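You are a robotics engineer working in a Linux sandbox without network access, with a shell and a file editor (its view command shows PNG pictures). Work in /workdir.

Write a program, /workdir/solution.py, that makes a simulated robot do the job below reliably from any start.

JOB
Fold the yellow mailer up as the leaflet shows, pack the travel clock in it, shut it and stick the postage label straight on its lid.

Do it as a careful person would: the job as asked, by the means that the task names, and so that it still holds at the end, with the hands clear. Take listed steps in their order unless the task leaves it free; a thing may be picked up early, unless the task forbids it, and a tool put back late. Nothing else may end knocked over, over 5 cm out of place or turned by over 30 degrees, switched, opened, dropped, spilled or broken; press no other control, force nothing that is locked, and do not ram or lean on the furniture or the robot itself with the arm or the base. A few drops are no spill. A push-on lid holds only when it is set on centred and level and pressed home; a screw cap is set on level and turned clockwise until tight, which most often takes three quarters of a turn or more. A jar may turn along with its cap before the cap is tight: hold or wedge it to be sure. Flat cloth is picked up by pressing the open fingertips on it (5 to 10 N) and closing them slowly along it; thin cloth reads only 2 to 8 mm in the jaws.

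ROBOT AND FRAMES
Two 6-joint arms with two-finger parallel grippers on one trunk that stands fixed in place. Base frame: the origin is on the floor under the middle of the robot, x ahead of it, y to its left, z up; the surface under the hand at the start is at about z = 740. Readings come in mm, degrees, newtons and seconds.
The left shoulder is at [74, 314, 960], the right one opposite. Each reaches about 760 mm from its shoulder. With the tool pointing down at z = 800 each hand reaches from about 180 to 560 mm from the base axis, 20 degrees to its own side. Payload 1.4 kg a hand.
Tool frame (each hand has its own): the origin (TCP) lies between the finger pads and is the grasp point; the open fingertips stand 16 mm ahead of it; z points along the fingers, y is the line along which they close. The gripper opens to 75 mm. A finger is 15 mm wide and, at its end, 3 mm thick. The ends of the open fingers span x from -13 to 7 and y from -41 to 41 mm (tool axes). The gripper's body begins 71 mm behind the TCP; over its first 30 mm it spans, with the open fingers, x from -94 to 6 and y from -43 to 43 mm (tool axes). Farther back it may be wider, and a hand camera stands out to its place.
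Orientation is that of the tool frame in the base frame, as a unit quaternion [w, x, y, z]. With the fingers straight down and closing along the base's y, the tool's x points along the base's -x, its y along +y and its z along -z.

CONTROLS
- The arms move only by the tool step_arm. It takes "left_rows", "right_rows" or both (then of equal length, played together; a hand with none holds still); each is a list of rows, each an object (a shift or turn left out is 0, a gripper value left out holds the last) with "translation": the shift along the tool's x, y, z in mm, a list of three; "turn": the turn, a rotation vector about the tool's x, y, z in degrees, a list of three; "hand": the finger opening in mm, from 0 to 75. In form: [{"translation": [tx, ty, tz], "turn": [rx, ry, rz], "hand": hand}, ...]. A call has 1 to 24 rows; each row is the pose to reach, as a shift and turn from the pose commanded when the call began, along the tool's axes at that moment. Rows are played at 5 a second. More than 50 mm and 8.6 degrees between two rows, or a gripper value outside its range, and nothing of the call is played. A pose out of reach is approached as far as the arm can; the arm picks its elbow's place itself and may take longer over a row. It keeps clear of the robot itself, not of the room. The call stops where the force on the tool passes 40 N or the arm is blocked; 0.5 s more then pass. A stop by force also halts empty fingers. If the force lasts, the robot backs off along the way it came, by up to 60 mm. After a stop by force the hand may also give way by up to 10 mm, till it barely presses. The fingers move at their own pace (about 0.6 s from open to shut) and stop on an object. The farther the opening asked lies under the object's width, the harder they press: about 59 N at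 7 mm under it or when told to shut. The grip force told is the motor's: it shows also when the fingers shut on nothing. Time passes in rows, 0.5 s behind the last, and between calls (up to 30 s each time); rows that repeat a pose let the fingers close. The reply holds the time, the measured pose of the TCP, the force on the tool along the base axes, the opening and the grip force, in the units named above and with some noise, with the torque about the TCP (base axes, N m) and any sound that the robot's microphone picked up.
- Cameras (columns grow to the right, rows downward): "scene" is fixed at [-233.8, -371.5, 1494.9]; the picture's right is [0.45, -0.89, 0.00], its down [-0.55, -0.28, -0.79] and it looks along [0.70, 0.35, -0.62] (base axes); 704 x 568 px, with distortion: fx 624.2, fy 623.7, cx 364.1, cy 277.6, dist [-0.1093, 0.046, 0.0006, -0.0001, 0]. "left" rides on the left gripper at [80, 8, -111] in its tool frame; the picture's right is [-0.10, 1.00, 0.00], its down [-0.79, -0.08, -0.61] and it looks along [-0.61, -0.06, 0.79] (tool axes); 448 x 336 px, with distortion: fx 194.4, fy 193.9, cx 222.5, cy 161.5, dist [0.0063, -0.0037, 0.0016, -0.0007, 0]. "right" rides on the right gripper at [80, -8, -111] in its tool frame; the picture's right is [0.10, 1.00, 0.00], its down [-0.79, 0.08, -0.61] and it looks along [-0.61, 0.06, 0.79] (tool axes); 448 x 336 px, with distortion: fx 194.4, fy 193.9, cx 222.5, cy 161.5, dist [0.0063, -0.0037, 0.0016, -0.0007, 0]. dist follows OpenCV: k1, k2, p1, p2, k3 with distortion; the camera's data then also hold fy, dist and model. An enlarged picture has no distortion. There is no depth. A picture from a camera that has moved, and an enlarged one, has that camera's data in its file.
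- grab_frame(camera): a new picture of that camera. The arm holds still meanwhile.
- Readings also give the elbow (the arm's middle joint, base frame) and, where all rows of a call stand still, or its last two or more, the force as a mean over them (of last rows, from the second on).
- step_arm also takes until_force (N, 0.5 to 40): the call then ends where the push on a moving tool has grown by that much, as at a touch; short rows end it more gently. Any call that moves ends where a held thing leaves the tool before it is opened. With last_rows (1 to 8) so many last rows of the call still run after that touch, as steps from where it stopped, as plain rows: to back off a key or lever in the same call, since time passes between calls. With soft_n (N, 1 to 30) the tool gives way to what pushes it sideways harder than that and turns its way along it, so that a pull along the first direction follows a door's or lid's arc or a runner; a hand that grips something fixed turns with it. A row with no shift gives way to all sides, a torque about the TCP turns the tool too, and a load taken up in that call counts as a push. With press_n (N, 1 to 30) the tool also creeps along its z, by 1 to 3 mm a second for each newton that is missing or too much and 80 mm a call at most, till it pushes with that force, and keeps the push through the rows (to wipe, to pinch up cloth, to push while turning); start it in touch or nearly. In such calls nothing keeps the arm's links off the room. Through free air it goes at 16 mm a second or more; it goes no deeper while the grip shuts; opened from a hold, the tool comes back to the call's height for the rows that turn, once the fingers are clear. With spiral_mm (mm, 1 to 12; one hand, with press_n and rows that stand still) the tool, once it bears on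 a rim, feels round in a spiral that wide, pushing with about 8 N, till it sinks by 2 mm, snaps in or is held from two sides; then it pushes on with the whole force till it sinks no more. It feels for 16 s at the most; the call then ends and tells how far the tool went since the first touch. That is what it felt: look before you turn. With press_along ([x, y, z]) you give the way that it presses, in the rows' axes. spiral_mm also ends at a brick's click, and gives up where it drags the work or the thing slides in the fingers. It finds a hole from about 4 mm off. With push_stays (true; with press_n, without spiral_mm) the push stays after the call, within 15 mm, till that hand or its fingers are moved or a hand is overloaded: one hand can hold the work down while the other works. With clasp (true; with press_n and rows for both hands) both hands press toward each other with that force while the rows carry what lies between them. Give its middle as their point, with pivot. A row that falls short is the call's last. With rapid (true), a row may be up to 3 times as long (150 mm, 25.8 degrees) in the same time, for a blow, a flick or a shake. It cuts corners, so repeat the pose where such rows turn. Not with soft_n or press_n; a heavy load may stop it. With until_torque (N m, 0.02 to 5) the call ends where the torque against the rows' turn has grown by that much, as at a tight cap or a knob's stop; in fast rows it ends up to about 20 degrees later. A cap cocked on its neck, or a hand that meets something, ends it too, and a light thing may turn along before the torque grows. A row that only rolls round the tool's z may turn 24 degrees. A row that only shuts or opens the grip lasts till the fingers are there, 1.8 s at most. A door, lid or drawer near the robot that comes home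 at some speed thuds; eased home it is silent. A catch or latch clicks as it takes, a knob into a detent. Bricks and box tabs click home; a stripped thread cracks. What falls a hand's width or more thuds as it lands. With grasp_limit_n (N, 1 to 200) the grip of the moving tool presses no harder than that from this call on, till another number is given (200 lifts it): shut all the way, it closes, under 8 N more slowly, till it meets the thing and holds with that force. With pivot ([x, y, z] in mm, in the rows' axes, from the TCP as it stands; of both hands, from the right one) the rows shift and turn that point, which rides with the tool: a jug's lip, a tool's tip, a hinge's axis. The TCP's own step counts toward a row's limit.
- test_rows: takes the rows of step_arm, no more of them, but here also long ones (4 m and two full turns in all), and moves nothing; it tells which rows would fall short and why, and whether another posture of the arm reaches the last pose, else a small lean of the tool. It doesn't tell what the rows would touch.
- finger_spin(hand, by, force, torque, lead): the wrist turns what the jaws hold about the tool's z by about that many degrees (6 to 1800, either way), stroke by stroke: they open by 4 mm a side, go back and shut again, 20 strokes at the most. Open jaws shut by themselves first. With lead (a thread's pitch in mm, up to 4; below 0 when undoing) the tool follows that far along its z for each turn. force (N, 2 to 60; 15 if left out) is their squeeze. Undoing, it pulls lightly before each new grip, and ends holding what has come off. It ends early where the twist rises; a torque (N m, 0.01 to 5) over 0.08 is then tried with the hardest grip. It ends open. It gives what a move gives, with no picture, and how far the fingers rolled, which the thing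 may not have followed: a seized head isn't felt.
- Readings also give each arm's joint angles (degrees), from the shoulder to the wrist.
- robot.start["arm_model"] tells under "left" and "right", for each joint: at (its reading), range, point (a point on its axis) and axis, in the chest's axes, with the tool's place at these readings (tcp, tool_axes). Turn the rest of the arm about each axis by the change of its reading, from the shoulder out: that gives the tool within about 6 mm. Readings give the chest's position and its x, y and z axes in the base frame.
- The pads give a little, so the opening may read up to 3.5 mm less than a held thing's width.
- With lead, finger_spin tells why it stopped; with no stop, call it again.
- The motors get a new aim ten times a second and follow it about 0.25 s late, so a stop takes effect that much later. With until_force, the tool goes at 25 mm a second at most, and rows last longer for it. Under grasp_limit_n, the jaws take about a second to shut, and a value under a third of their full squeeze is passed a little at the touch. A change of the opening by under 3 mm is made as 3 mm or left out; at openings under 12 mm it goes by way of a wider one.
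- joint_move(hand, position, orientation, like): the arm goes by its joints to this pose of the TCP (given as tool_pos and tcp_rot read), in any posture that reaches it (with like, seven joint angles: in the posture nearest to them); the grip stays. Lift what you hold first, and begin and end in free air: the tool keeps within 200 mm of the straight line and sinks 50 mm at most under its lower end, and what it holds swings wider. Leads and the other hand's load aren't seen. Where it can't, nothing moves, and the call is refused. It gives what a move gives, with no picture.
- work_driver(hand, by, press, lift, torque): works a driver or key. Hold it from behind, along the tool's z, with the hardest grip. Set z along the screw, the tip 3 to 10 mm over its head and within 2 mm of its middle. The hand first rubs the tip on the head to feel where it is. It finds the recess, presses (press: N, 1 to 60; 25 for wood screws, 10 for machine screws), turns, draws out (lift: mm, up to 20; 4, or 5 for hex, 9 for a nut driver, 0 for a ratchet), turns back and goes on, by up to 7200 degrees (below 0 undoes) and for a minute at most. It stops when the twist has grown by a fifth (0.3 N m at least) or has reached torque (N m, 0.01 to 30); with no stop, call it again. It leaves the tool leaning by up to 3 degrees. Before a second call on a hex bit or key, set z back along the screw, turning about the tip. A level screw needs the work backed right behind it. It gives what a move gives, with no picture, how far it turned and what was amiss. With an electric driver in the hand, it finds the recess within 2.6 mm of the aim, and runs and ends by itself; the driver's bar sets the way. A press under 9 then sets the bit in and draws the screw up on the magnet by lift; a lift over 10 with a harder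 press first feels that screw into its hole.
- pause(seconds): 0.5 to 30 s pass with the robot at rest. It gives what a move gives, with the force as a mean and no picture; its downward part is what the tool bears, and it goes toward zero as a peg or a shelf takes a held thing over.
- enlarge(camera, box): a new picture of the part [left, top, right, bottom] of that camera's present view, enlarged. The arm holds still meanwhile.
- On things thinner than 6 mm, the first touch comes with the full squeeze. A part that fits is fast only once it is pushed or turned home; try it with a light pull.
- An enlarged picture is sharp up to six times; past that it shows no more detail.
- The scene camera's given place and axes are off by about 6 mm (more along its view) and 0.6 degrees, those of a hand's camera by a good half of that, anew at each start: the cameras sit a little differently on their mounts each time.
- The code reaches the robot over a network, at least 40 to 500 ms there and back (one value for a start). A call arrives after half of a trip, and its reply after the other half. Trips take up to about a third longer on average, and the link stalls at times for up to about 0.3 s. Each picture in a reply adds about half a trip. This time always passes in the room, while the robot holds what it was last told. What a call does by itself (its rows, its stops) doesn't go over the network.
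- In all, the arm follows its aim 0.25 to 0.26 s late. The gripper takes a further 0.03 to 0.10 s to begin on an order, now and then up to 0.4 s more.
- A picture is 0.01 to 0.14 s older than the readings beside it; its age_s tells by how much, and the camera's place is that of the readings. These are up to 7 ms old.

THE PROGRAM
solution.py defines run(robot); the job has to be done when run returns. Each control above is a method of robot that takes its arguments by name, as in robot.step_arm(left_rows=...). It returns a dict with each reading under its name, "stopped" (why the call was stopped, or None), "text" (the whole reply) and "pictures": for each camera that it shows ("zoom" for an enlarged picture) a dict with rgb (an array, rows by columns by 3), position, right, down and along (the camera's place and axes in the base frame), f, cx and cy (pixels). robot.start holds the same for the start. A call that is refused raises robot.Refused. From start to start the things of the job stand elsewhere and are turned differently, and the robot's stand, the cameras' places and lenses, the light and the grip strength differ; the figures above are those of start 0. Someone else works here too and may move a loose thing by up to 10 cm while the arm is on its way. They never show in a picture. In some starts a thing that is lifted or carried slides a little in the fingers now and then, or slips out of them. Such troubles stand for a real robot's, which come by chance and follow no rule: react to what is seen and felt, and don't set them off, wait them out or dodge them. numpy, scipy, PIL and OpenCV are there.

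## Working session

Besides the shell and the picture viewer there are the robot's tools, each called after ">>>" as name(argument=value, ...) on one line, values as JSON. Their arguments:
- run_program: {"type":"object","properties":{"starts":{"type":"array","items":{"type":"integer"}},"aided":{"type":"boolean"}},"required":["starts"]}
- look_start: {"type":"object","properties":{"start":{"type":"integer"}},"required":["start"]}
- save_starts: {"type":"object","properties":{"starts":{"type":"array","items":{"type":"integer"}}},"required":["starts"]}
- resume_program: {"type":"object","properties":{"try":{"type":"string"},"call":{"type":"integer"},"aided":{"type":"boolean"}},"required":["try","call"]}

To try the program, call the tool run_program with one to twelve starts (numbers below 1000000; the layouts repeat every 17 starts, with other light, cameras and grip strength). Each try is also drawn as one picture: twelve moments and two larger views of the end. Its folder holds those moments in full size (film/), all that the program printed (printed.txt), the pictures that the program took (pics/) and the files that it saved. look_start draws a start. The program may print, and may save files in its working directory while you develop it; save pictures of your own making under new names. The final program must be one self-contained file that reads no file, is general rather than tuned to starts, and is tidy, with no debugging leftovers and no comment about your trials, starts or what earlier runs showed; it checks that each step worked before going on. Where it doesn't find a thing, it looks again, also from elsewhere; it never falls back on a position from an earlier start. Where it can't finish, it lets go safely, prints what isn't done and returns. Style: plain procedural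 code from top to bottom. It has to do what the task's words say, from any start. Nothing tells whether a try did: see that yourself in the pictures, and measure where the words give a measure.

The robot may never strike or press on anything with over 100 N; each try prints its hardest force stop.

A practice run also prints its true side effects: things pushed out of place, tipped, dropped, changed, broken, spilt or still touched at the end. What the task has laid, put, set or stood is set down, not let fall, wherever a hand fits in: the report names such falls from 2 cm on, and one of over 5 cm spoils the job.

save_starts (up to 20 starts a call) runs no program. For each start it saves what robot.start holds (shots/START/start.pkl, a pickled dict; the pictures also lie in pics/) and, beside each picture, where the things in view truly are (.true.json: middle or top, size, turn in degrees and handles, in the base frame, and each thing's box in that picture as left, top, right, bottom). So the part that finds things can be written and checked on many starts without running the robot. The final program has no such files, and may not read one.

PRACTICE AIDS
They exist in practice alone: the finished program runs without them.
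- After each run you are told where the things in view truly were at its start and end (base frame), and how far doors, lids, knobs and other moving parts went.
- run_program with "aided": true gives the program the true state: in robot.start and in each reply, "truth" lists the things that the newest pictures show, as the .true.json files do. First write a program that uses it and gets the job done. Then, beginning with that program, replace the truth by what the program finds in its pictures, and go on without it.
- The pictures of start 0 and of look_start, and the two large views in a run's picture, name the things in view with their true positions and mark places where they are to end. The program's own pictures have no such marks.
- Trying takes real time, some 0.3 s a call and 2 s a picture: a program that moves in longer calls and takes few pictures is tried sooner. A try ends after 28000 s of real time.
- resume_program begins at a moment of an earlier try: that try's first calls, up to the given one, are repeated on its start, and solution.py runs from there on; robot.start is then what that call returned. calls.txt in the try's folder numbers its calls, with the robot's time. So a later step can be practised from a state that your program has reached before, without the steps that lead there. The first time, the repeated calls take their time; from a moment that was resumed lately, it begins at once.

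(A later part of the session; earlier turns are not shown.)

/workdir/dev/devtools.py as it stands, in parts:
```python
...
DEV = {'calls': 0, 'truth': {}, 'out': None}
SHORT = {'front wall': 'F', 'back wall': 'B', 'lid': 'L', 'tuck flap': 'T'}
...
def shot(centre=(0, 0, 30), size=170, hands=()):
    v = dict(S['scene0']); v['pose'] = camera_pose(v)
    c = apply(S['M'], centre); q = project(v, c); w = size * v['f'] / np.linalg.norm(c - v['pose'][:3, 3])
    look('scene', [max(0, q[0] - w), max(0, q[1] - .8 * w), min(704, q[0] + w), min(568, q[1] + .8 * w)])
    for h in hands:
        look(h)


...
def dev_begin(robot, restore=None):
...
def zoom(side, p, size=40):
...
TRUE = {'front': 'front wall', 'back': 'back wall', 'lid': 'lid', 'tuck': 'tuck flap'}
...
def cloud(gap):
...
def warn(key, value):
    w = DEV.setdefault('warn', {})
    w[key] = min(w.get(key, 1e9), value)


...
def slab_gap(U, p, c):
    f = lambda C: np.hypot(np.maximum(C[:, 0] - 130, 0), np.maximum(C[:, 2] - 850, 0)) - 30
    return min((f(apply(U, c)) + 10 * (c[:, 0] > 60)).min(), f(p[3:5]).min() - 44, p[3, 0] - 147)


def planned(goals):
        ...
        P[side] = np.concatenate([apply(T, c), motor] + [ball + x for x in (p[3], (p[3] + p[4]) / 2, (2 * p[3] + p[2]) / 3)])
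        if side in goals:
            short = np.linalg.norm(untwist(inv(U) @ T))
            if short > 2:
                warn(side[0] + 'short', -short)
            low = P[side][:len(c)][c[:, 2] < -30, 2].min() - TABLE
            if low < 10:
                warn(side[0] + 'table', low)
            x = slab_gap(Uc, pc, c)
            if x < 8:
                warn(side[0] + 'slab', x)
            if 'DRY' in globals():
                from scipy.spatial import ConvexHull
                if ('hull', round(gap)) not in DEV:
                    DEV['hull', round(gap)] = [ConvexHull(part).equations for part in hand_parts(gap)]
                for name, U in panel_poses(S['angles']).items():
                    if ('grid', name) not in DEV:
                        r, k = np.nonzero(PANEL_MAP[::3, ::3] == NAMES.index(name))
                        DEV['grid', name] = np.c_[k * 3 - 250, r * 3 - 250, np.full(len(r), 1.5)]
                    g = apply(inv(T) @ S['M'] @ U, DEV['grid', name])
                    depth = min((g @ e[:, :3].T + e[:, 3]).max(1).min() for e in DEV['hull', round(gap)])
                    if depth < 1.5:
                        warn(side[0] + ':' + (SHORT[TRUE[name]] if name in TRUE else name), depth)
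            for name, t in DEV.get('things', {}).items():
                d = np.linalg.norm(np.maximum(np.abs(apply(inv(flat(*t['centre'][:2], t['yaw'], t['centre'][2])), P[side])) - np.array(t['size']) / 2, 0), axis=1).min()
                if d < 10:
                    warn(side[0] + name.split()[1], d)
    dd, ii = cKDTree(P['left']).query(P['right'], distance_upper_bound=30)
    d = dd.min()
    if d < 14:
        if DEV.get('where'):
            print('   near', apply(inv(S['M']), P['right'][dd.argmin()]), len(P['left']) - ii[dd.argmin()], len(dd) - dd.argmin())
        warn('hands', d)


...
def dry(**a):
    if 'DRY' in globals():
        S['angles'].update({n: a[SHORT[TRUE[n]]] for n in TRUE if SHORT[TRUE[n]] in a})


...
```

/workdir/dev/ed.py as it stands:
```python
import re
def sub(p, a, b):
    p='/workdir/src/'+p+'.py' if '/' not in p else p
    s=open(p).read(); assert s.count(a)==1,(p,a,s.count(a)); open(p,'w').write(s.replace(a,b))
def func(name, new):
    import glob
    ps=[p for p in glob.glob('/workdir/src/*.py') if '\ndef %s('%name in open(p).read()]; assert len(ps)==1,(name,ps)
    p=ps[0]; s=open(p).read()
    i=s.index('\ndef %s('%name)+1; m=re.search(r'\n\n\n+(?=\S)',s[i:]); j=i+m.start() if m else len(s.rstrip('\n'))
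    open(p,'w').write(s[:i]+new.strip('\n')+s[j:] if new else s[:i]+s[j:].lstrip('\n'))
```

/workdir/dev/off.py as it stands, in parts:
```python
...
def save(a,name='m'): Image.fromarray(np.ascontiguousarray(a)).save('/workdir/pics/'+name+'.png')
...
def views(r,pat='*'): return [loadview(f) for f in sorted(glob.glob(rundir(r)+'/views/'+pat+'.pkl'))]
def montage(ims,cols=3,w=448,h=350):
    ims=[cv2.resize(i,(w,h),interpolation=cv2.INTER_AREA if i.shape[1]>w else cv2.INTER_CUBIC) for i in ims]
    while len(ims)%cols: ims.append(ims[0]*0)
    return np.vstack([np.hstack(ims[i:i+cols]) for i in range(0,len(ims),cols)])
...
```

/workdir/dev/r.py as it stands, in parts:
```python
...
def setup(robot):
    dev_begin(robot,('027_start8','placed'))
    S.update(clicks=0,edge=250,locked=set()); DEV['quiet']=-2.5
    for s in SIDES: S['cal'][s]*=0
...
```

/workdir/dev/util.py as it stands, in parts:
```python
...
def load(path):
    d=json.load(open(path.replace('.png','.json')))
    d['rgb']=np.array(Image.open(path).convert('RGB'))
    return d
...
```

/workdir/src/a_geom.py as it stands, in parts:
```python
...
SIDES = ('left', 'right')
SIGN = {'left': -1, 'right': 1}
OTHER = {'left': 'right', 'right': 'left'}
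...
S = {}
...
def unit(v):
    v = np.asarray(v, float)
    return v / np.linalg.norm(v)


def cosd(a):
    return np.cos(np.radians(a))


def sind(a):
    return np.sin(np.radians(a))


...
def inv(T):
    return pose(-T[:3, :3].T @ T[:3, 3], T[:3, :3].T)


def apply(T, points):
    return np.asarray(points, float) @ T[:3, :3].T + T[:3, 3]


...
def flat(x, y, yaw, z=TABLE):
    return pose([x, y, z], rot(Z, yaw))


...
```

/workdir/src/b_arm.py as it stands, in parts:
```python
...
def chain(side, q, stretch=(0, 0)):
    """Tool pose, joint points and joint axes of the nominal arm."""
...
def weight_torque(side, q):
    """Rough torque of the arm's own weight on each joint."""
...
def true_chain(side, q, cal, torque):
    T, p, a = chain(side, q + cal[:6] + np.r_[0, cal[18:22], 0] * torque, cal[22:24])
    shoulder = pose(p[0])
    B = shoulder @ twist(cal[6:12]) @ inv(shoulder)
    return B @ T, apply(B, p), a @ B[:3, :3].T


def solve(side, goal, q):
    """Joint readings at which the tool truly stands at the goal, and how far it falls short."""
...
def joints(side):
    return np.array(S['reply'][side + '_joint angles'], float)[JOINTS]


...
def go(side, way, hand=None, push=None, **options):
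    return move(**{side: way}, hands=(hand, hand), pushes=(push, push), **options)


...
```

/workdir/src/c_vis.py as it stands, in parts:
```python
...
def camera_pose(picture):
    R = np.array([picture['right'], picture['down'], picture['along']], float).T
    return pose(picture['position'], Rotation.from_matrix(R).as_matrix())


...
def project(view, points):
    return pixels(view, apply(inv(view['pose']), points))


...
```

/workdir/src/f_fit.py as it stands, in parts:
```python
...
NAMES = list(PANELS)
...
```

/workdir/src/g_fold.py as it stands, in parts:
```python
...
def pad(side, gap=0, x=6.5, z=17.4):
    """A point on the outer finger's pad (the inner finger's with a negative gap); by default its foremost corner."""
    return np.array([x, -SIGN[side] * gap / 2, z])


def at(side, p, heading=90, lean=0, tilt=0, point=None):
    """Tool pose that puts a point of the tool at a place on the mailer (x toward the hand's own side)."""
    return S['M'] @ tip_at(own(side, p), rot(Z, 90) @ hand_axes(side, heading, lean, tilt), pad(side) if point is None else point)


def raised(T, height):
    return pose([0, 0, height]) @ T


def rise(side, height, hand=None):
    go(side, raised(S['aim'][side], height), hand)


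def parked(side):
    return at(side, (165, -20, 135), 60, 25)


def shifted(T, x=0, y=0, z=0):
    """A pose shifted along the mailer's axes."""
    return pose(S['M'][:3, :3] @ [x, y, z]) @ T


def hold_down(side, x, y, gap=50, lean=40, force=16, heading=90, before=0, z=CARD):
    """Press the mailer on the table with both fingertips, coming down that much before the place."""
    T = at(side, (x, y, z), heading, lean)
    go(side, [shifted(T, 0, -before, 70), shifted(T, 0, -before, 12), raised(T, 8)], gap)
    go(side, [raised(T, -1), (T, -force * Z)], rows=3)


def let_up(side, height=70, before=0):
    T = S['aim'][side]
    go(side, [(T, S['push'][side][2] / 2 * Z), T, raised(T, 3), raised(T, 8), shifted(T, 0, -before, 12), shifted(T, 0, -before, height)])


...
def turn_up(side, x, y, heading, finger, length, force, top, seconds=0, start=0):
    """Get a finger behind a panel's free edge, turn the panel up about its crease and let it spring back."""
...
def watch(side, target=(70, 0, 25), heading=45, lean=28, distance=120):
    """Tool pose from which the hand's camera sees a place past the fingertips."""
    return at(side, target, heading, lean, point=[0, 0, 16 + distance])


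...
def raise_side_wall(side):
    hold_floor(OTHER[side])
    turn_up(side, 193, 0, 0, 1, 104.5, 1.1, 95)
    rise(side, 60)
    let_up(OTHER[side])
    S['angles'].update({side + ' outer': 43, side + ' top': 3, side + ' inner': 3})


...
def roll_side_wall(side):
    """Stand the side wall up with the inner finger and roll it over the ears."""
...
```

```bash
cd /workdir && cat > /tmp/b4.py <<'E'
import sys; sys.path.insert(0,'/workdir/dev')
from off import *
import collections
o=pickle.load(open(glob.glob('/workdir/runs/049*/self.pkl')[0],'rb'))
print(collections.Counter(re.findall(r'row \d+: ([^;]*);',' '.join(x[-1] for x in o[0]))))
E
python3 /tmp/b4.py; grep -m1 'meet the' runs/076_start0/notes.txt; sed -n '153,157p' runs/076_start0/calls.txt | cut -c1-900; python3 - <<'E'
import pickle,re,numpy as np
np.set_printoptions(suppress=True,precision=1,linewidth=200)
for n in (0,1,7,9,10,12):
    d='/workdir/runs/076_start%d'%n
    k=re.findall(r'== calibrate (\d+)',open(d+'/notes.txt').read())[-1]
    st,_,start=pickle.load(open(d+'/cp_%s.pkl'%k,'rb'))
    print(n,st['cal']['right'][:12],st['place'][:2,3],st['chest'],start['chest position'])
E
```

```text
Counter({'joint 4 at its end (1 is at the shoulder)': 3, 'the arm would meet the other arm': 1})
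#155 t236 R(38 -89 46) e(-7 3 29) f(-22 22 -35) o40.0  |   right hand out of reach, approached as far as the arm can: row 6 (row 6: the arm would meet the robot's body; short by 30.0 mm and 3.0 degrees)
153 232.7 s step_arm
154 234.5 s step_arm
155 236.3 s step_arm
156 237.5 s step_arm
157 238.7 s step_arm
0 [-0.2 -0.7  0.8 -2.9 -2.3  3.1 -0.8 -3.9 -0.9  0.1 -0.8 -0. ] [365.  50.] [ -0.   0. 960.] [-0.1, 0.0, 960.1]
1 [-0.3 -0.7  1.3  3.2  2.2 -1.5  5.8  2.4 -2.9  0.4 -0.6 -0. ] [365.  50.] [  0.   0. 960.] [0.1, 0.2, 959.9]
7 [-0.5 -1.4  1.5 -0.8 -1.3 -1.9  0.  -0.9 -1.1  0.2 -0.6 -0. ] [365.   63.7] [ -0.   0. 960.] [-0.0, 0.0, 960.2]
9 [ 1.4 -0.4  0.4 -2.3  0.5  1.8 -9.8 -2.6  0.8  0.4 -0.5  0.1] [365.  50.] [ -0.  -0. 960.] [-0.0, -0.2, 960.0]
10 [-0.1 -0.1  0.1  2.8 -0.6 -2.   3.3  0.5 -3.   0.2 -0.8 -0. ] [365.  194.1] [ -0.  -0. 960.] [-0.0, -0.1, 960.2]
12 [ 0.4 -1.   1.1 -2.  -1.8 -3.1 -4.1 -1.2 -0.9  0.1 -0.8  0. ] [365.  50.] [ -0.   0. 960.] [-0.0, 0.1, 959.9]
```

```bash
cd /workdir && grep -h 'STOPPED' runs/*/notes.txt | sed 's/[0-9.]\+/N/g' | cut -c1-230 | sort | uniq -c | sort -rn | head -12; grep -n -A2 'stopped in row' runs/0[3-7]*/notes.txt | grep -v 'held thing' | grep 'stopped in row' | grep -v STOPPED | cut -c1-150 | head -20
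```

```text
     51 STOPPED None
     50 STOPPED None row N (row N: the arm would meet the robot's body; short by N mm and N degrees)
     39 STOPPED None row N: the arm would meet the robot's body; short by N mm and N deg
     31 STOPPED None row N (row N: the arm would meet the other arm; short by N mm and N degrees)
     12 STOPPED None row N (row N: joint N at its end (N is at the shoulder); short by N mm and N degrees)
     10 STOPPED stopped in row N (left hand): the arm was blocked (forearm on something outside); the commanded pose is now the measured one None
      5 STOPPED stopped in row N (left hand): the force on the tool passed its limit at N N (the readings are from after the stop); the commanded pose is now the measured one 
      4 STOPPED stopped in row N (right hand): the force on the tool passed its limit at N N (the readings are from after the stop); the commanded pose is now the measured one 
      2 STOPPED stopped in row N (right hand): the arm was blocked; the commanded pose is now the measured one 
      1 STOPPED stopped in row N (right hand): the held thing left the tool; the commanded pose is now the measured one 
      1 STOPPED stopped in row N (right hand): the force on the tool passed its limit at N N (the readings are from after the stop); the commanded pose is now the measured one row N (row N: the arm would meet the robot's body; short by N 
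      1 STOPPED stopped in row N (left hand): the arm was blocked (hand on something outside); the commanded pose is now the measured one 
runs/038_start8/notes.txt:27:#121 t197 L(-31.9 22.1 9.8) e(0.7 9.0 1.8) f(-0.5 -1.0 -23) o14.2 R(138.1 -67.3 9.7) e(18.0 2.3 10.8) f(-4.2 8.4 -19) o0.
runs/069_start8/notes.txt:358:#344 t739 L(-75 -20 67) e(4 -26 7) f(1 35 -13) o35.7  M 491 84 741 y-89 t0 | L=41 lw=85 rw=85 !lshort=-29 !ltable=-79 st
runs/069_start8/notes.txt:412:#386 t827 L(-126 -38 82) e(-47 -36 19) f(9 28 -8) o35.4 R(163 -22 132) e(-2 -2 -3) f(0 -4 1) o74.8  |  !ltable=-72 !lsho
runs/070_start7/notes.txt:26:#43 t55 L(11 155 3) e(-126 17 -12) f(-8 7 17) o0.0 R(-12 -43 4) e(15 -34 -11) f(1 0 5) o0.0  M 335 4 742 y6 t0 |  !hands=
runs/072_start1/notes.txt:151:#197 t366 L(-42 16 5) e(0 5 2) f(0 0 -26) o13.6 R(45 -85 13) e(0 -8 -2) f(-2 6 -2) o39.5  M 390 53 741 y-79 t0 | B=80  s
runs/072_start10/notes.txt:576:#577 t1434 L(-97 -11 72) e(-13 -4 11) f(3 5 -2) o0.0 R(50 25 228) e(15 64 105) f(52 -131 -46) o39.6  M 489 129 741 y-66
runs/072_start10/notes.txt:586:#584 t1452 R(23 19 224) e(1 61 92) f(2 -5 -15) o40.1  |  !hands=13 stops so far: 2 stopped in row 6 (right hand): the a
runs/072_start10/notes.txt:599:#590 t1461 L(-123 -15 79) e(-47 -7 19) f(7 2 0) o0.0 R(23 23 213) e(1 0 -1) f(0 0 0) o26.9  |  !lshort=-25 !ltable=-83 
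runs/072_start12/notes.txt:449:#467 t909 L(-41 -10 5) e(4 2 2) f(0 0 -20) o23.8 R(198 11 2) e(-3 11 36) f(-22 29 -50) o13.4  M 363 35 741 y-88 t0 |  !
runs/072_start12/notes.txt:540:#549 t1061 L(-46 -11 5) e(-1 1 2) f(1 0 -21) o23.8 R(198 10 3) e(-4 10 32) f(-19 25 -43) o13.9  M 371 45 741 y-91 t0 | 
runs/072_start7/notes.txt:539:#536 t1198 L(-132 -32 84) e(-50 -24 24) f(11 22 9) o36.0  |  !ltable=-100 !lshort=-20 stops so far: 1, the hardest at 46
runs/072_start7/notes.txt:558:#553 t1234 L(-114 -18 85) e(-39 -9 25) f(15 10 14) o0.0  M 559 126 741 y-39 t0 |  !lshort=-21 !ltable=-84 stops so far: 
runs/075_start12/notes.txt:22:#265 t530 R(94 -5 5) e(3 -1 -4) f(0 -1 -1) o24.0  M 366 35 742 y-91 t0 | F=84 B=85 rt=51 ri=112  right hand out of reach
runs/076_start12/notes.txt:258:#293 t583 L(-49 2 6) e(-4 14 3) f(1 -1 -20) o24.5  |   the left forearm leant on something, up to 14 N stops so far: 1 
runs/076_start12/notes.txt:281:#316 t616 L(-50 8 6) e(-5 20 3) f(1 -2 -19) o24.0  |   the left forearm leant on something, up to 14 N stops so far: 2 
runs/076_start12/notes.txt:296:#332 t638 L(-49 1 6) e(-4 13 3) f(1 -1 -20) o24.2  M 391 45 741 y-89 t0 |   the left forearm leant on something, up to 
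runs/076_start12/notes.txt:311:#348 t660 L(-49 -3 5) e(-4 9 2) f(2 -1 -21) o24.0  M 389 48 741 y-87 t0 | li=95  the left forearm leant on something, u
runs/076_start12/notes.txt:334:#371 t694 L(-48 9 7) e(-3 21 4) f(1 -2 -19) o24.0  M 390 44 741 y-91 t0 |   the left forearm leant on something, up to 
runs/076_start9/notes.txt:241:#277 t602 L(-44 6 10) e(1 18 7) f(2 0 -22) o23.7  M 399 35 741 y-92 t0 |   the left forearm leant on something, up to 17
runs/076_start9/notes.txt:256:#293 t627 L(-46 5 10) e(-1 17 7) f(2 0 -22) o23.9  M 399 35 742 y-92 t0 |   the left forearm leant on something, up to 1
```

```bash
cd /workdir && sed -n '150,154p' runs/072_start1/notes.txt | cut -c1-260; echo; sed -n '448,454p' runs/072_start12/notes.txt | cut -c1-230; grep -n -B2 -A12 "stopped'\]" src_bak3/b_arm.py | head -50
```

```text
#196 t365 R(46 -89 12) e(1 -4 0) f(-2 1 -3) o39.5  |  
#197 t366 L(-42 16 5) e(0 5 2) f(0 0 -26) o13.6 R(45 -85 13) e(0 -8 -2) f(-2 6 -2) o39.5  M 390 53 741 y-79 t0 | B=80  stops so far: 1, the hardest at 40 N stopped in row 3 (right hand): the force on the tool passed its limit at 40 N (the readings are from aft
STOPPED stopped in row 3 (right hand): the force on the tool passed its limit at 40 N (the readings are from after the stop); the commanded pose is now the measured one 
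#198 t371 L(-45 15 4) e(-3 4 1) f(1 0 -26) o13.6 R(54 10 30) e(9 12 9) f(0 0 1) o39.5  M 406 54 741 y-71 t0 |   stops so far: 1, the hardest at 40 N
#199 t373 R(57 14 6) e(12 15 -15) f(1 0 1) o39.5  |   stops so far: 1, the hardest at 40 N

#466 t906 L(-48 -17 0) e(-3 -5 -3) f(0 0 -19) o23.8  |  
#467 t909 L(-41 -10 5) e(4 2 2) f(0 0 -20) o23.8 R(198 11 2) e(-3 11 36) f(-22 29 -50) o13.4  M 363 35 741 y-88 t0 |  !rtable=-4 stops so far: 1, the hardest at 82 N stopped in row 11 (right hand): the force on the tool passed its
STOPPED stopped in row 11 (right hand): the force on the tool passed its limit at 82 N (the readings are from after the stop); the commanded pose is now the measured one 
#468 t913 L(-43 -12 4) e(2 0 1) f(0 0 -21) o23.8 R(85 1 98) e(-7 1 2) f(0 0 0) o13.7  | ro=20 ri=47  stops so far: 1, the hardest at 82 N
#469 t915 R(100 0 90) e(-7 0 1) f(0 0 1) o56.4  |   stops so far: 1, the hardest at 82 N
#470 t919 R(80 -2 17) e(6 -2 -5) f(0 0 1) o45.6  | ro=13  stops so far: 1, the hardest at 82 N
== roll_side_wall right 470 
168-            S['cmd'][side] = batch[-1][side][0]
169-        heard()
170:        parted = re.search(r'row (\d+) \((\w+) hand\): the held thing left', S['reply']['stopped'] or '')
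171-        if parted and not carrying:
172-            S['cmd'].update({side: read_pose(side) for side in paths})
173-            batch = batch[:min(int(parted[1]), len(steps) - 1)]
174:        elif S['reply']['stopped'] or 'out of reach' in S['reply']['text']:
175:            note('STOPPED', S['reply']['stopped'], S['reply']['text'].partition('as the arm can: ')[2].split('\n')[0])
176-            for side in paths:
177-                resync(side)
178-            return False
179-        steps = steps[len(batch):]
180-    return True
181-
182-
183-def move(left=None, right=None, hands=(None, None), pushes=(None, None), mm=35, rows=1, hold=0, **options):
184-    """Move either or both tools through a pose or a list of poses, at most mm a row and at least rows a leg.
185-
186-    A pose in a list may be a tuple (pose, push) or (pose, push, opening). Pushes are in the mailer's axes."""
187-    ways = {}
```

```bash
cd /workdir && grep -c 'held thing' runs/07[0-6]*/notes.txt | grep -v ':0'; grep -h -B1 'held thing' runs/07[0-6]*/notes.txt | cut -c1-170 | head -20; cp dev/r.py dev/y.py && cat >> dev/y.py <<'E'
def run(robot):
    global hold_floor
    setup(robot); DEV['quiet']=1.6
    for y in (50,190):
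     for side in SIDES[1:]:
      for P in ((45,-12,24,31,20,81,9),(35,-12,24,31,20,81,9),(42,-10,20,25,20,85,9),(40,-8,20,28,20,90,9)):
        S.update(angles={**dict.fromkeys(NAMES[1:],0)},M=flat(385,y,-90),place=flat(385,y,-90)); dry(F=90,B=90,lo=90,lt=80,li=100,lfe=90,lbe=90,rfe=84,rbe=81)
        for s in SIDES: S['q'][s]=solve(s,parked(s),[SIGN[s]*35,50,70,60,90,0])[0]; S['aim'][s]=parked(s); S['push'][s]=np.zeros(3)
        def hold_floor(side):
            go(OTHER[side], at(OTHER[side], (160, -25, 110), 45, 20)); hold_down(side,*P)
        print(y,side,P); raise_side_wall(side); hold_floor(OTHER[side]); roll_side_wall(side); let_up(OTHER[side],52)
E
sed -i 's/if d < 14:/if d < DEV.get("apart", 14):/' dev/devtools.py; sed -i "s/DEV\['quiet'\]=1.6/DEV['quiet']=1.6; DEV['apart']=29/" dev/y.py; ./dry y | sed 's/!r:[a-z]*=-\?[0-9]*//g' | grep -E '!|right'
```

```text
runs/072_start0/notes.txt:1
runs/072_start10/notes.txt:1
runs/072_start7/notes.txt:1
== seat_tab right 348 
#349 t690 R(92 19 26) e(8 22 15) f(-2 -2 -10) o0.0  M 375 51 741 y-92 t0 | rt=31 ri=126 rbe=77  stopped in row 4 (right hand): the held thing left the tool; the commanded
--
#455 t1112 L(-81 -5 69) e(3 3 9) f(0 -2 0) o2.2 R(33 -36 135) e(-2 5 14) f(-1 0 -3) o2.2  M 501 123 747 y-81 t4 | T=26 
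#456 t1115 L(-81 -7 66) e(3 1 6) f(-1 -2 0) o2.2 R(32 -39 104) e(-3 3 3) f(0 0 0) o0.0  M 502 121 744 y-79 t2 | T=38 !rshort=-39 !rlabel=0 !rfeeder=0 !rtable=-47 stopped 
--
#444 t1009 R(32 -28 77) e(10 -9 -14) f(0 0 -5) o27.2  | L=64 T=102 
#445 t1010 R(30 -25 80) e(8 0 1) f(-7 13 -13) o26.8  M 377 59 741 y-88 t0 | T=100  stopped in row 1 (right hand): the held thing left the tool; the commanded pose is now 
50 right (45, -12, 24, 31, 20, 81, 9)
raise_side_wall:272 hold_floor:37 hold_down:43 !l:floor=1
raise_side_wall:273 turn_up:81 !hands=24
raise_side_wall:275 let_up:48 !l:floor=1
hold_floor:37 hold_down:43 !l:floor=1
roll_side_wall:300 !hands=26
let_up:48 !l:floor=1
50 right (35, -12, 24, 31, 20, 81, 9)
raise_side_wall:272 hold_floor:37 hold_down:43 !l:floor=1
raise_side_wall:273 turn_up:81 !hands=16
hold_floor:37 hold_down:43 !l:floor=1
roll_side_wall:300 !hands=16
let_up:48 !hands=22
50 right (42, -10, 20, 25, 20, 85, 9)
raise_side_wall:272 hold_floor:37 hold_down:43 !l:floor=1
raise_side_wall:273 turn_up:81 !hands=14
raise_side_wall:275 let_up:48 !l:floor=1
hold_floor:37 hold_down:43 !l:floor=1
roll_side_wall:300 !hands=14
let_up:48 !l:floor=1 !hands=18
50 right (40, -8, 20, 28, 20, 90, 9)
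raise_side_wall:272 hold_floor:37 hold_down:43 !l:floor=1
raise_side_wall:273 turn_up:81 !hands=19
hold_floor:37 hold_down:43 !l:floor=1
roll_side_wall:300 !hands=21
let_up:48 !hands=25
190 right (45, -12, 24, 31, 20, 81, 9)
raise_side_wall:272 hold_floor:37 hold_down:43 !l:floor=1
raise_side_wall:273 turn_up:81 !hands=24
raise_side_wall:275 let_up:48 !l:floor=1
hold_floor:37 hold_down:43 !l:floor=1
roll_side_wall:300 !hands=26
let_up:48 !l:floor=1
190 right (35, -12, 24, 31, 20, 81, 9)
raise_side_wall:272 hold_floor:37 hold_down:43 !l:floor=1
raise_side_wall:273 turn_up:81 !hands=16
hold_floor:37 hold_down:43 !l:floor=1
roll_side_wall:300 !hands=16
let_up:48 !hands=22
190 right (42, -10, 20, 25, 20, 85, 9)
raise_side_wall:272 hold_floor:37 hold_down:43 !l:floor=1
raise_side_wall:273 turn_up:81 !hands=14
raise_side_wall:275 let_up:48 !l:floor=1
hold_floor:37 hold_down:43 !l:floor=1
roll_side_wall:300 !hands=14
let_up:48 !l:floor=1 !hands=18
190 right (40, -8, 20, 28, 20, 90, 9)
raise_side_wall:272 hold_floor:37 hold_down:43 !l:floor=1
raise_side_wall:273 turn_up:81 !hands=19
hold_floor:37 hold_down:43 !l:floor=1
roll_side_wall:300 !hands=21
let_up:48 !hands=25
```

```bash
cd /workdir && cat > dev/x.py <<'E'
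def run(robot):
    dev_begin(robot,('076_start9','274'))
    DEV['point'] = {s: pad(s) for s in SIDES}; DEV['step']=.8
    T=at('left',(45,-12,3),81,31)
    go('right',watch('right',(-45,-10,30),70,40,150))
    for P in (shifted(T,0,-9,70),shifted(T,0,-9,30),shifted(T,0,-9,20),shifted(T,0,-9,12),raised(T,8)):
        go('left',P,24)
    zoom('right',(-70,-12,40),70); shot((-60,0,40),110)
    go('left',(T,-8*Z),rows=4)
    zoom('right',(-70,-12,40),70); shot((-60,0,40),110)
E
./mk x
```

```text
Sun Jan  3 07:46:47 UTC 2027
```

>>> resume_program(try="076_start9", call=274, aided=true)

```text
start 9: the program ran to its end; ended at 606 s after 11 calls; force stops 0; side effects: lp mailer is still touched; lp mailer flap is still touched; picture: runs/078_start9/film.png
truly, at the start (base frame, mm): yellow mailer middle [428.0, -49.0, 741.0], turned -89.0 degrees; travel clock middle [496.0, 345.0, 752.0], turned 95.0 degrees; yellow mailer inside top [432.0, -49.0, 743.0], turned -89.0 degrees; postage label middle [583.0, -326.0, 815.0], turned -109.0 degrees; letter box lock of flat 8 middle [292.0, -610.0, 990.0], turned to 0.0 degrees (shut 0.0, open 90.0); letter box door of flat 8 middle [392.0, -596.0, 1007.0], turned to 0.0 degrees (shut 0.0, open 88.0); letter flap of flat 8 middle [392.0, -596.0, 1040.0], turned to -0.0 degrees (shut 0.0, open 80.0); yellow mailer left front ear middle [351.0, 56.0, 741.0], turned to -0.0 degrees (shut 90.0, open 0.0); yellow mailer left inner wall middle [424.0, 117.0, 741.0], turned to 0.0 degrees (shut 90.0, open 0.0); yellow mailer left wall top middle [425.0, 91.0, 741.0], turned to -0.0 degrees (shut 90.0, open 0.0); yellow mailer left outer wall middle [425.0, 64.0, 741.0], turned to -0.0 degrees (shut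 90.0, open 0.0); yellow mailer front wall middle [353.0, -51.0, 741.0], turned to 0.0 degrees (shut 90.0, open 0.0); yellow mailer left back ear middle [499.0, 60.0, 741.0], turned to 0.0 degrees (shut 90.0, open 0.0); yellow mailer back wall middle [503.0, -47.0, 741.0], turned to -0.0 degrees (shut 90.0, open 0.0); yellow mailer left lid wing middle [576.0, 49.0, 741.0], turned to 0.0 degrees (shut 90.0, open 0.0); yellow mailer right front ear middle [356.0, -158.0, 741.0], turned to -0.0 degrees (shut 90.0, open 0.0)
truly, at the end (base frame, mm): yellow mailer middle [399.0, 36.0, 745.0], turned -92.0 degrees; travel clock middle [496.0, 345.0, 752.0], turned 95.0 degrees; yellow mailer inside top [403.0, 36.0, 746.0], turned -92.0 degrees; postage label middle [583.0, -326.0, 815.0], turned -109.0 degrees; yellow mailer left inner wall middle [403.0, 117.0, 771.0], turned to 100.3 degrees (shut 90.0, open 0.0); yellow mailer left outer wall middle [403.0, 124.0, 769.0], turned to 89.5 degrees (shut 90.0, open 0.0); yellow mailer left front ear middle [373.0, 122.0, 770.0], turned to 89.4 degrees (shut 90.0, open 0.0); yellow mailer left wall top middle [404.0, 121.0, 793.0], turned to 78.6 degrees (shut 90.0, open 0.0); yellow mailer left back ear middle [433.0, 120.0, 766.0], turned to 89.4 degrees (shut 90.0, open 0.0); yellow mailer front wall middle [348.0, 38.0, 772.0], turned to 88.2 degrees (shut 90.0, open 0.0); yellow mailer back wall middle [452.0, 34.0, 766.0], turned to 88.2 degrees (shut 90.0, open 0.0); yellow mailer left lid wing middle [458.0, 128.0, 840.0], turned to 0.4 degrees (shut 90.0, open 0.0); yellow mailer lid middle [455.0, 34.0, 839.0], turned to 5.2 degrees (shut 90.0, open 0.0); yellow mailer tuck flap middle [455.0, 34.0, 909.0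], turned to 0.9 degrees (shut 90.0, open 0.0); yellow mailer right lid wing middle [451.0, -60.0, 840.0], turned to 1.4 degrees (shut 90.0, open 0.0); yellow mailer right front ear middle [367.0, -50.0, 770.0], turned to 84.4 degrees (shut 90.0, open 0.0)
truly, parts that move: letter box lock of flat 8 turns from 0 (shut) to 90 (open) degrees: 0 at the start, 0 to 0 on the way, 0 at the end; letter box door of flat 8 turns from 0 (shut) to 88 (open) degrees: 0 at the start, 0 to 0 on the way, 0 at the end; letter flap of flat 8 turns from 0 (shut) to 80 (open) degrees: -0 at the start, -0 to -0 on the way, -0 at the end; yellow mailer left front ear turns from 90 (shut) to 0 (open) degrees: -0 at the start, -2.4 to 142.8 on the way, 89.4 at the end; yellow mailer left inner wall turns from 90 (shut) to 0 (open) degrees: 0 at the start, 0 to 120.2 on the way, 100.3 at the end; yellow mailer left wall top turns from 90 (shut) to 0 (open) degrees: -0 at the start, -0.1 to 81.4 on the way, 78.6 at the end; yellow mailer left outer wall turns from 90 (shut) to 0 (open) degrees: -0 at the start, -0 to 92.7 on the way, 89.5 at the end; yellow mailer front wall turns from 90 (shut) to 0 (open) degrees: 0 at the start, 0 to 135.6 on the way, 88.2 at the end
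```

```bash
cd /workdir && ./nt && ./show - all 0-999 2 600
```

```text
runs/078_start9
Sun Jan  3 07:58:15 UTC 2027
#275 t598 L(-120 -45 128) e(1 1 1) f(0 0 0) o74.9 R(51 -44 138) e(1 1 -1) f(0 0 0) o74.9  M 398 36 741 y-92 t0 | F=88 L=4 T=1 lo=90 lt=79 li=100 lfe=89 lbe=89 rfe=84 rbe=81 rw=1 
#276 t600 L(-45 -20 73) e(0 1 0) f(0 0 0) o23.7  | B=88 
#277 t601 L(-45 -19 32) e(0 2 -1) f(-1 0 1) o23.7  |  
#278 t602 L(-45 -23 21) e(0 -2 -2) f(-1 0 1) o23.7  |  
#279 t603 L(-46 -22 13) e(-1 -1 -2) f(0 0 1) o23.7  |  
#280 t604 L(-45 -11 11) e(0 1 0) f(0 0 0) o23.7  M 399 36 743 y-92 t2 |  
#283 t606 L(-46 -5 6) e(-1 7 3) f(1 0 -9) o23.7  M 399 36 745 y-92 t4 | L=5  the left forearm leant on something, up to 8 N
```

View /workdir/pics/m.png

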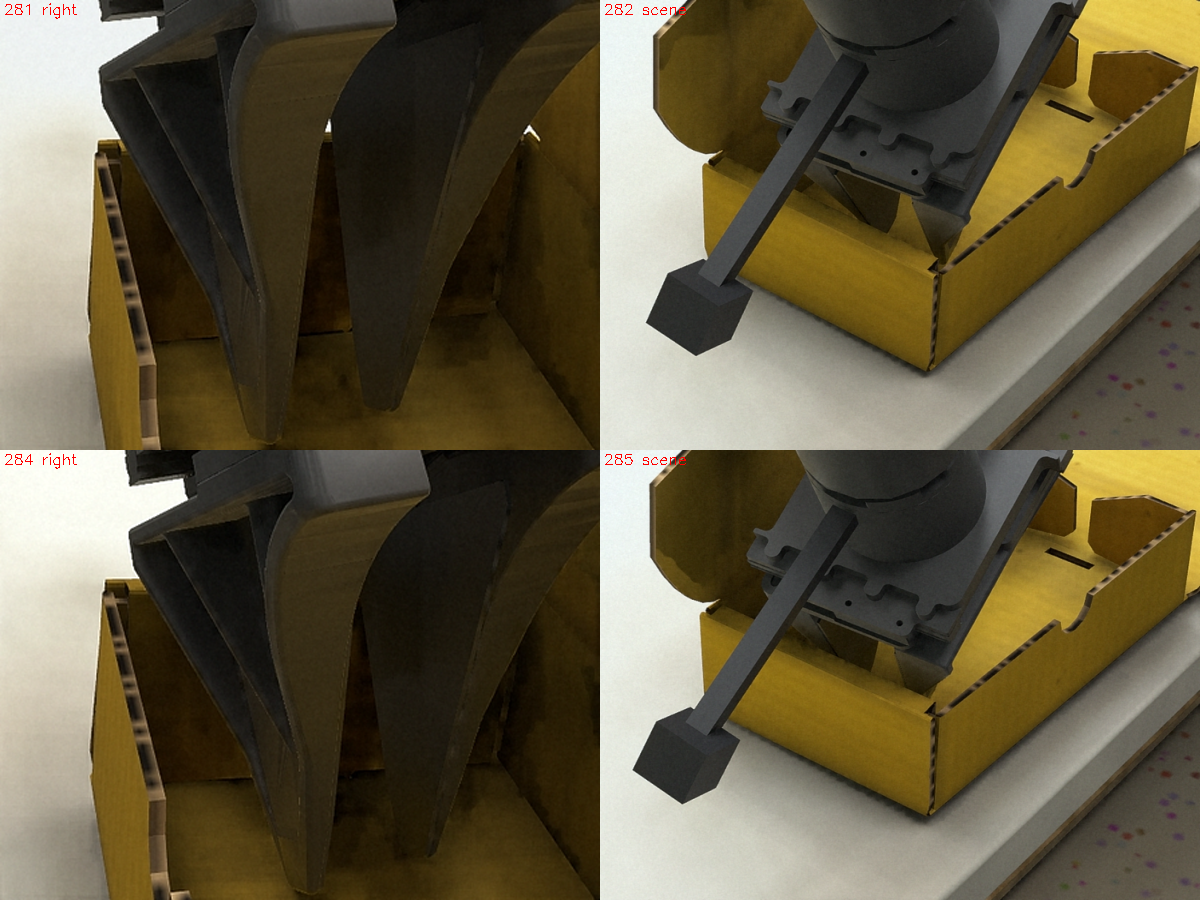

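```bash
cd /workdir && python3 -c "
from PIL import Image
im=Image.open('runs/078_start9/film.png'); print(im.size)
import glob
f=sorted(glob.glob('runs/078_start9/film/*')); a=Image.open(f[-1]); print(a.size)
a.crop((a.size[0]*.25,0,a.size[0]*.85,a.size[1]*.8)).resize((800,850),Image.BICUBIC).save('pics/m.png')"
```

```text
(1280, 1000)
(640, 400)
```

View /workdir/pics/m.png

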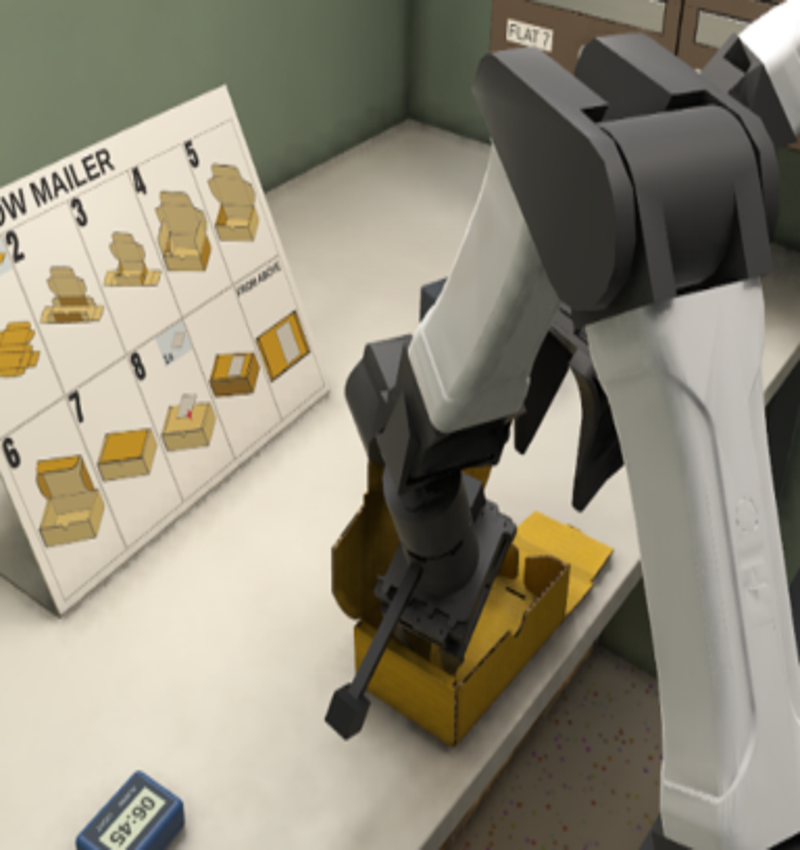

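```bash
cd /workdir && cat > /tmp/w.py <<'E'
import sys; sys.path.insert(0,'/workdir/dev')
from off import *
S.update(pickle.load(open('/workdir/runs/076_start9/cp_274.pkl','rb'))[0])
v=views(78)[0]
T,gap,q=v['tools']['left']
U,p,a=true_chain('left',q,S['cal']['left'],weight_torque('left',q))
Mi=inv(S['M']); print(q); print(apply(Mi,p[2:])); print(a[2:]@Mi[:3,:3].T)
ims=[]
for s in (9,3):
  st=start(s); sc=dict(st['pictures']['scene']); sc['pose']=camera_pose(sc); im=cv2.resize(sc['rgb'],None,fx=3,fy=3,interpolation=cv2.INTER_CUBIC)
  for side in SIDES:
    U,p,a=chain(side,joints(side))
    ax=-SIGN[side]*a[4]; e=unit(np.cross(ax,[.3,.2,1])); g=np.cross(ax,e)
    for h,col in ((0,(255,0,0)),(38,(0,255,0)),(76,(0,0,255)),(-38,(255,255,0))):
        for t in range(0,360,15): cv2.circle(im,tuple(np.int32(3*project(sc,p[4]+h*ax+30*(cosd(t)*e+sind(t)*g)))),1,col,-1)
    for x in p[3:]: cv2.circle(im,tuple(np.int32(3*project(sc,x))),4,(255,0,255),-1)
    c=np.int32(3*project(sc,p[4])); c=np.clip(c,260,np.array(im.shape[1::-1])-260); ims.append(im[c[1]-260:c[1]+260,c[0]-260:c[0]+260])
save(montage(ims[:2],2,520,520))
E
python3 /tmp/w.py
```

```text
[ 29.8  28.7 122.1   2.6  64.9 -49.2]
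[[-186.84 -194.82  447.45]
 [-107.04  -41.68  263.61]
 [ -78.14   13.59  207.54]
 [ -77.63  -16.28  163.81]]
[[-0.88  0.47  0.01]
 [-0.88  0.47  0.01]
 [ 0.44  0.83  0.34]
 [-0.51 -0.08  0.86]]
```

View /workdir/pics/m.png

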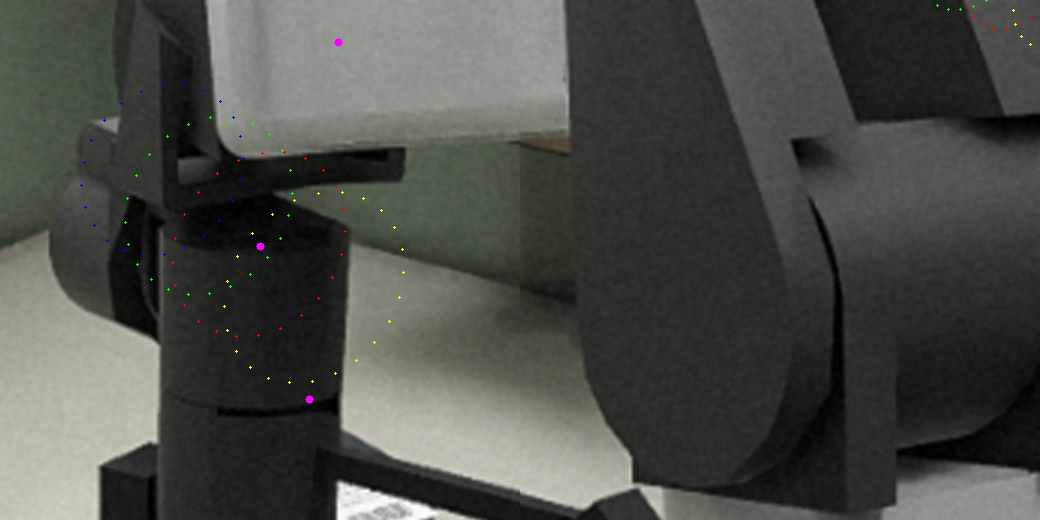

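```bash
cd /workdir && python3 - <<'E'
import sys; sys.path.insert(0,'dev')
from ed import *
D='/workdir/dev/devtools.py'
sub(D,'''                    if depth < 1.5:
''','''                    w = apply(S['M'] @ U, DEV['grid', name]) - p[4]
                    h = -SIGN[side] * w @ a[4]
                    r = np.sqrt(np.maximum((w ** 2).sum(1) - h ** 2, 0))
                    wrist = np.maximum(np.maximum(h - 38, -60 - h), r - 34).min()
                    if wrist < DEV.get('wrist', 8):
                        warn(side[0] + 'wrist' + (SHORT[TRUE[name]] if name in TRUE else name), wrist)
                    if depth < DEV.get('depth', 1.5):
''')
sub(D,'''            x = slab_gap(Uc, pc, c)
            if x < 8:''','''            x = slab_gap(Uc, pc, cloud(max(gap, DEV.get('g0', S['hand'])[side])))
            if x < 14:''')
sub('/workdir/dry',"    n=max(map(len,paths.values()));","    DEV['g0']=dict(S['hand']); n=max(map(len,paths.values()));")
E
cp dev/r.py dev/y.py && cat >> dev/y.py <<'E'
def run(robot):
    global hold_floor, warnings
    setup(robot); DEV.update(quiet=99,apart=29,wrist=40,depth=12); W=warnings; warnings=lambda:''
    def hd(side,x,y,gap,lean,heading,tilt):
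        T = at(side, (x, y, 3), heading, lean, tilt)
        go(side,raised(T,70),gap); W()
        go(side, [raised(T,8),(T,-20*Z)], gap)
    for P in ((45,-12,24,31,81,0),(42,-4,16,31,81,-8),(42,-2,16,31,90,-11),(40,-4,16,33,85,-8),(42,0,16,31,85,-12),(42,-8,8,31,85,-8),(42,-8,8,31,70,-2)):
      print(P)
      for y in (20,190):
        side='right'
        S.update(angles={**dict.fromkeys(NAMES[1:],0)},M=flat(388,y,-90),place=flat(385,y,-90)); dry(F=90,B=90,L=3,lo=90,lt=80,li=100,lfe=90,lbe=90,rfe=84,rbe=81)
        for s in SIDES: S['q'][s]=solve(s,parked(s),[SIGN[s]*35,50,70,60,90,0])[0]; S['aim'][s]=parked(s); S['push'][s]=np.zeros(3)
        def hold_floor(side):
            go(OTHER[side], at(OTHER[side], (160, -25, 110), 45, 20)); hd(side,*P)
        hold_floor('left'); turn_up(side, 193, 0, 0, 1, 104.5, 1.1, 95); dry(ro=43); rise(side,60); roll_side_wall(side); let_up(OTHER[side],52); print('  ',y,W())
E
./dry y | sed 's/!r:[a-z]*=-\?[0-9]*//g; s/!l:floor=-\?[0-9]*//; s/  */ /g'
```

```text
(45, -12, 24, 31, 81, 0)
 20 !l:L=5 !lwristT=-9 !l:T=5 !l:F=4 !lwristL=27 !l:lt=3 !l:li=3 !l:lo=9 !l:lbe=10 !lwristlw=35 !hands=24 !r:T=1 !r:L=1 !rwristT=39
 190 !l:L=5 !lwristT=-7 !l:T=5 !l:F=4 !lwristL=13 !l:lt=3 !l:li=3 !lwristlw=20 !l:lo=9 !l:lbe=10 !hands=24 !r:T=1 !r:L=1 
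(42, -4, 16, 31, 81, -8)
 20 !lwristT=4 !l:T=11 !l:F=4 !l:lt=8 !l:li=8 !hands=22 !r:T=1 !r:L=1 !rwristT=39
 190 !lwristT=0 !l:T=11 !l:F=4 !lwristL=22 !lwristlw=31 !l:lt=8 !l:li=8 !hands=22 !r:T=1 !r:L=1 
(42, -2, 16, 31, 90, -11)
 20 !lwristT=3 !l:F=5 !l:lt=5 !l:li=5 !lwristL=38 !l:lo=10 !l:lfe=9 !r:T=1 !r:L=1 !hands=28 !rwristT=39
 190 !lwristT=1 !l:F=5 !lwristL=19 !l:lt=5 !l:li=5 !lwristlw=26 !l:lo=10 !l:lfe=9 !r:T=1 !r:L=1 !hands=28
(40, -4, 16, 33, 85, -8)
 20 !lwristT=1 !l:F=4 !lwristL=36 !l:lt=9 !l:li=9 !hands=27 !r:T=1 !r:L=1 !rwristT=39
 190 !lwristT=-1 !l:F=4 !lwristL=19 !lwristlw=25 !l:lt=9 !l:li=9 !hands=27 !r:T=1 !r:L=1 
(42, 0, 16, 31, 85, -12)
 20 !lwristT=8 !l:F=3 !l:lt=8 !l:li=8 !hands=25 !r:T=1 !r:L=1 !rwristT=39
 190 !lwristT=5 !l:F=3 !lwristL=24 !lwristlw=32 !l:lt=8 !l:li=8 !hands=25 !r:T=1 !r:L=1 
(42, -8, 8, 31, 85, -8)
 20 !lwristT=4 !l:F=5 !lwristL=40 !l:lt=10 !l:li=9 !hands=25 !r:T=1 !r:L=1 !rwristT=39
 190 !lwristT=1 !l:F=5 !lwristL=20 !lwristlw=28 !l:lt=10 !l:li=9 !hands=25 !r:T=1 !r:L=1 
(42, -8, 8, 31, 70, -2)
 20 !l:L=2 !lwristT=0 !l:T=1 !l:F=6 !l:lt=4 !l:li=5 !lwristL=38 !l:lo=10 !hands=14 !r:T=1 !r:L=1 !rwristT=39
 190 !l:L=2 !lwristT=-4 !l:T=1 !l:F=6 !lwristL=23 !l:lt=4 !l:li=5 !lwristlw=31 !l:lo=10 !hands=14 !r:T=1 !r:L=1 
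seconds 510.0
```

```bash
cd /workdir && sed -i 's/for P in ((45.*/for P in ((45,-51.5,3,31,90,2,8),(50,-51.5,3,31,90,2,18),(50,-51.5,3,38,90,2,22),(55,-51.5,3,31,90,2,22)):/; s/heading,tilt):/heading,tilt,z):/; s/(x, y, 3), heading/(x, y, z), heading/' dev/y.py; ./dry y | sed 's/!r:[a-z]*=-\?[0-9]*//g; s/!l:floor=-\?[0-9]*//; s/  */ /g'
```

```text
(45, -51.5, 3, 31, 90, 2, 8)
 20 !l:F=0 !lwristT=8 !lwristL=39 !l:lt=9 !l:li=9 !hands=26 !r:T=1 !r:L=1 !rwristT=39
 190 !l:F=0 !lwristT=13 !lwristL=15 !lwristlw=16 !l:lt=9 !l:li=9 !hands=26 !r:T=1 !r:L=1 
(50, -51.5, 3, 31, 90, 2, 18)
 20 !l:F=0 !lwristT=11 !l:lt=10 !l:li=10 !hands=26 !r:T=1 !r:L=1 !rwristT=39
 190 !l:F=0 !lwristT=13 !lwristL=21 !lwristlw=27 !l:lt=10 !l:li=10 !hands=26 !r:T=1 !r:L=1 
(50, -51.5, 3, 38, 90, 2, 22)
 20 !l:F=1 !lwristT=17 !l:lt=7 !l:li=7 !l:lfe=11 !r:T=1 !r:L=1 !rwristT=39
 190 !l:F=1 !lwristL=32 !lwristT=24 !l:lt=7 !l:li=7 !lwristlw=28 !l:lfe=11 !r:T=1 !r:L=1 
(55, -51.5, 3, 31, 90, 2, 22)
 20 !l:F=1 !lwristT=13 !l:lt=8 !l:li=8 !l:lfe=11 !r:T=1 !r:L=1 !rwristT=39
 190 !l:F=1 !lwristT=13 !lwristL=27 !l:lt=8 !l:li=8 !lwristlw=31 !l:lfe=11 !r:T=1 !r:L=1 
seconds 292.8
```

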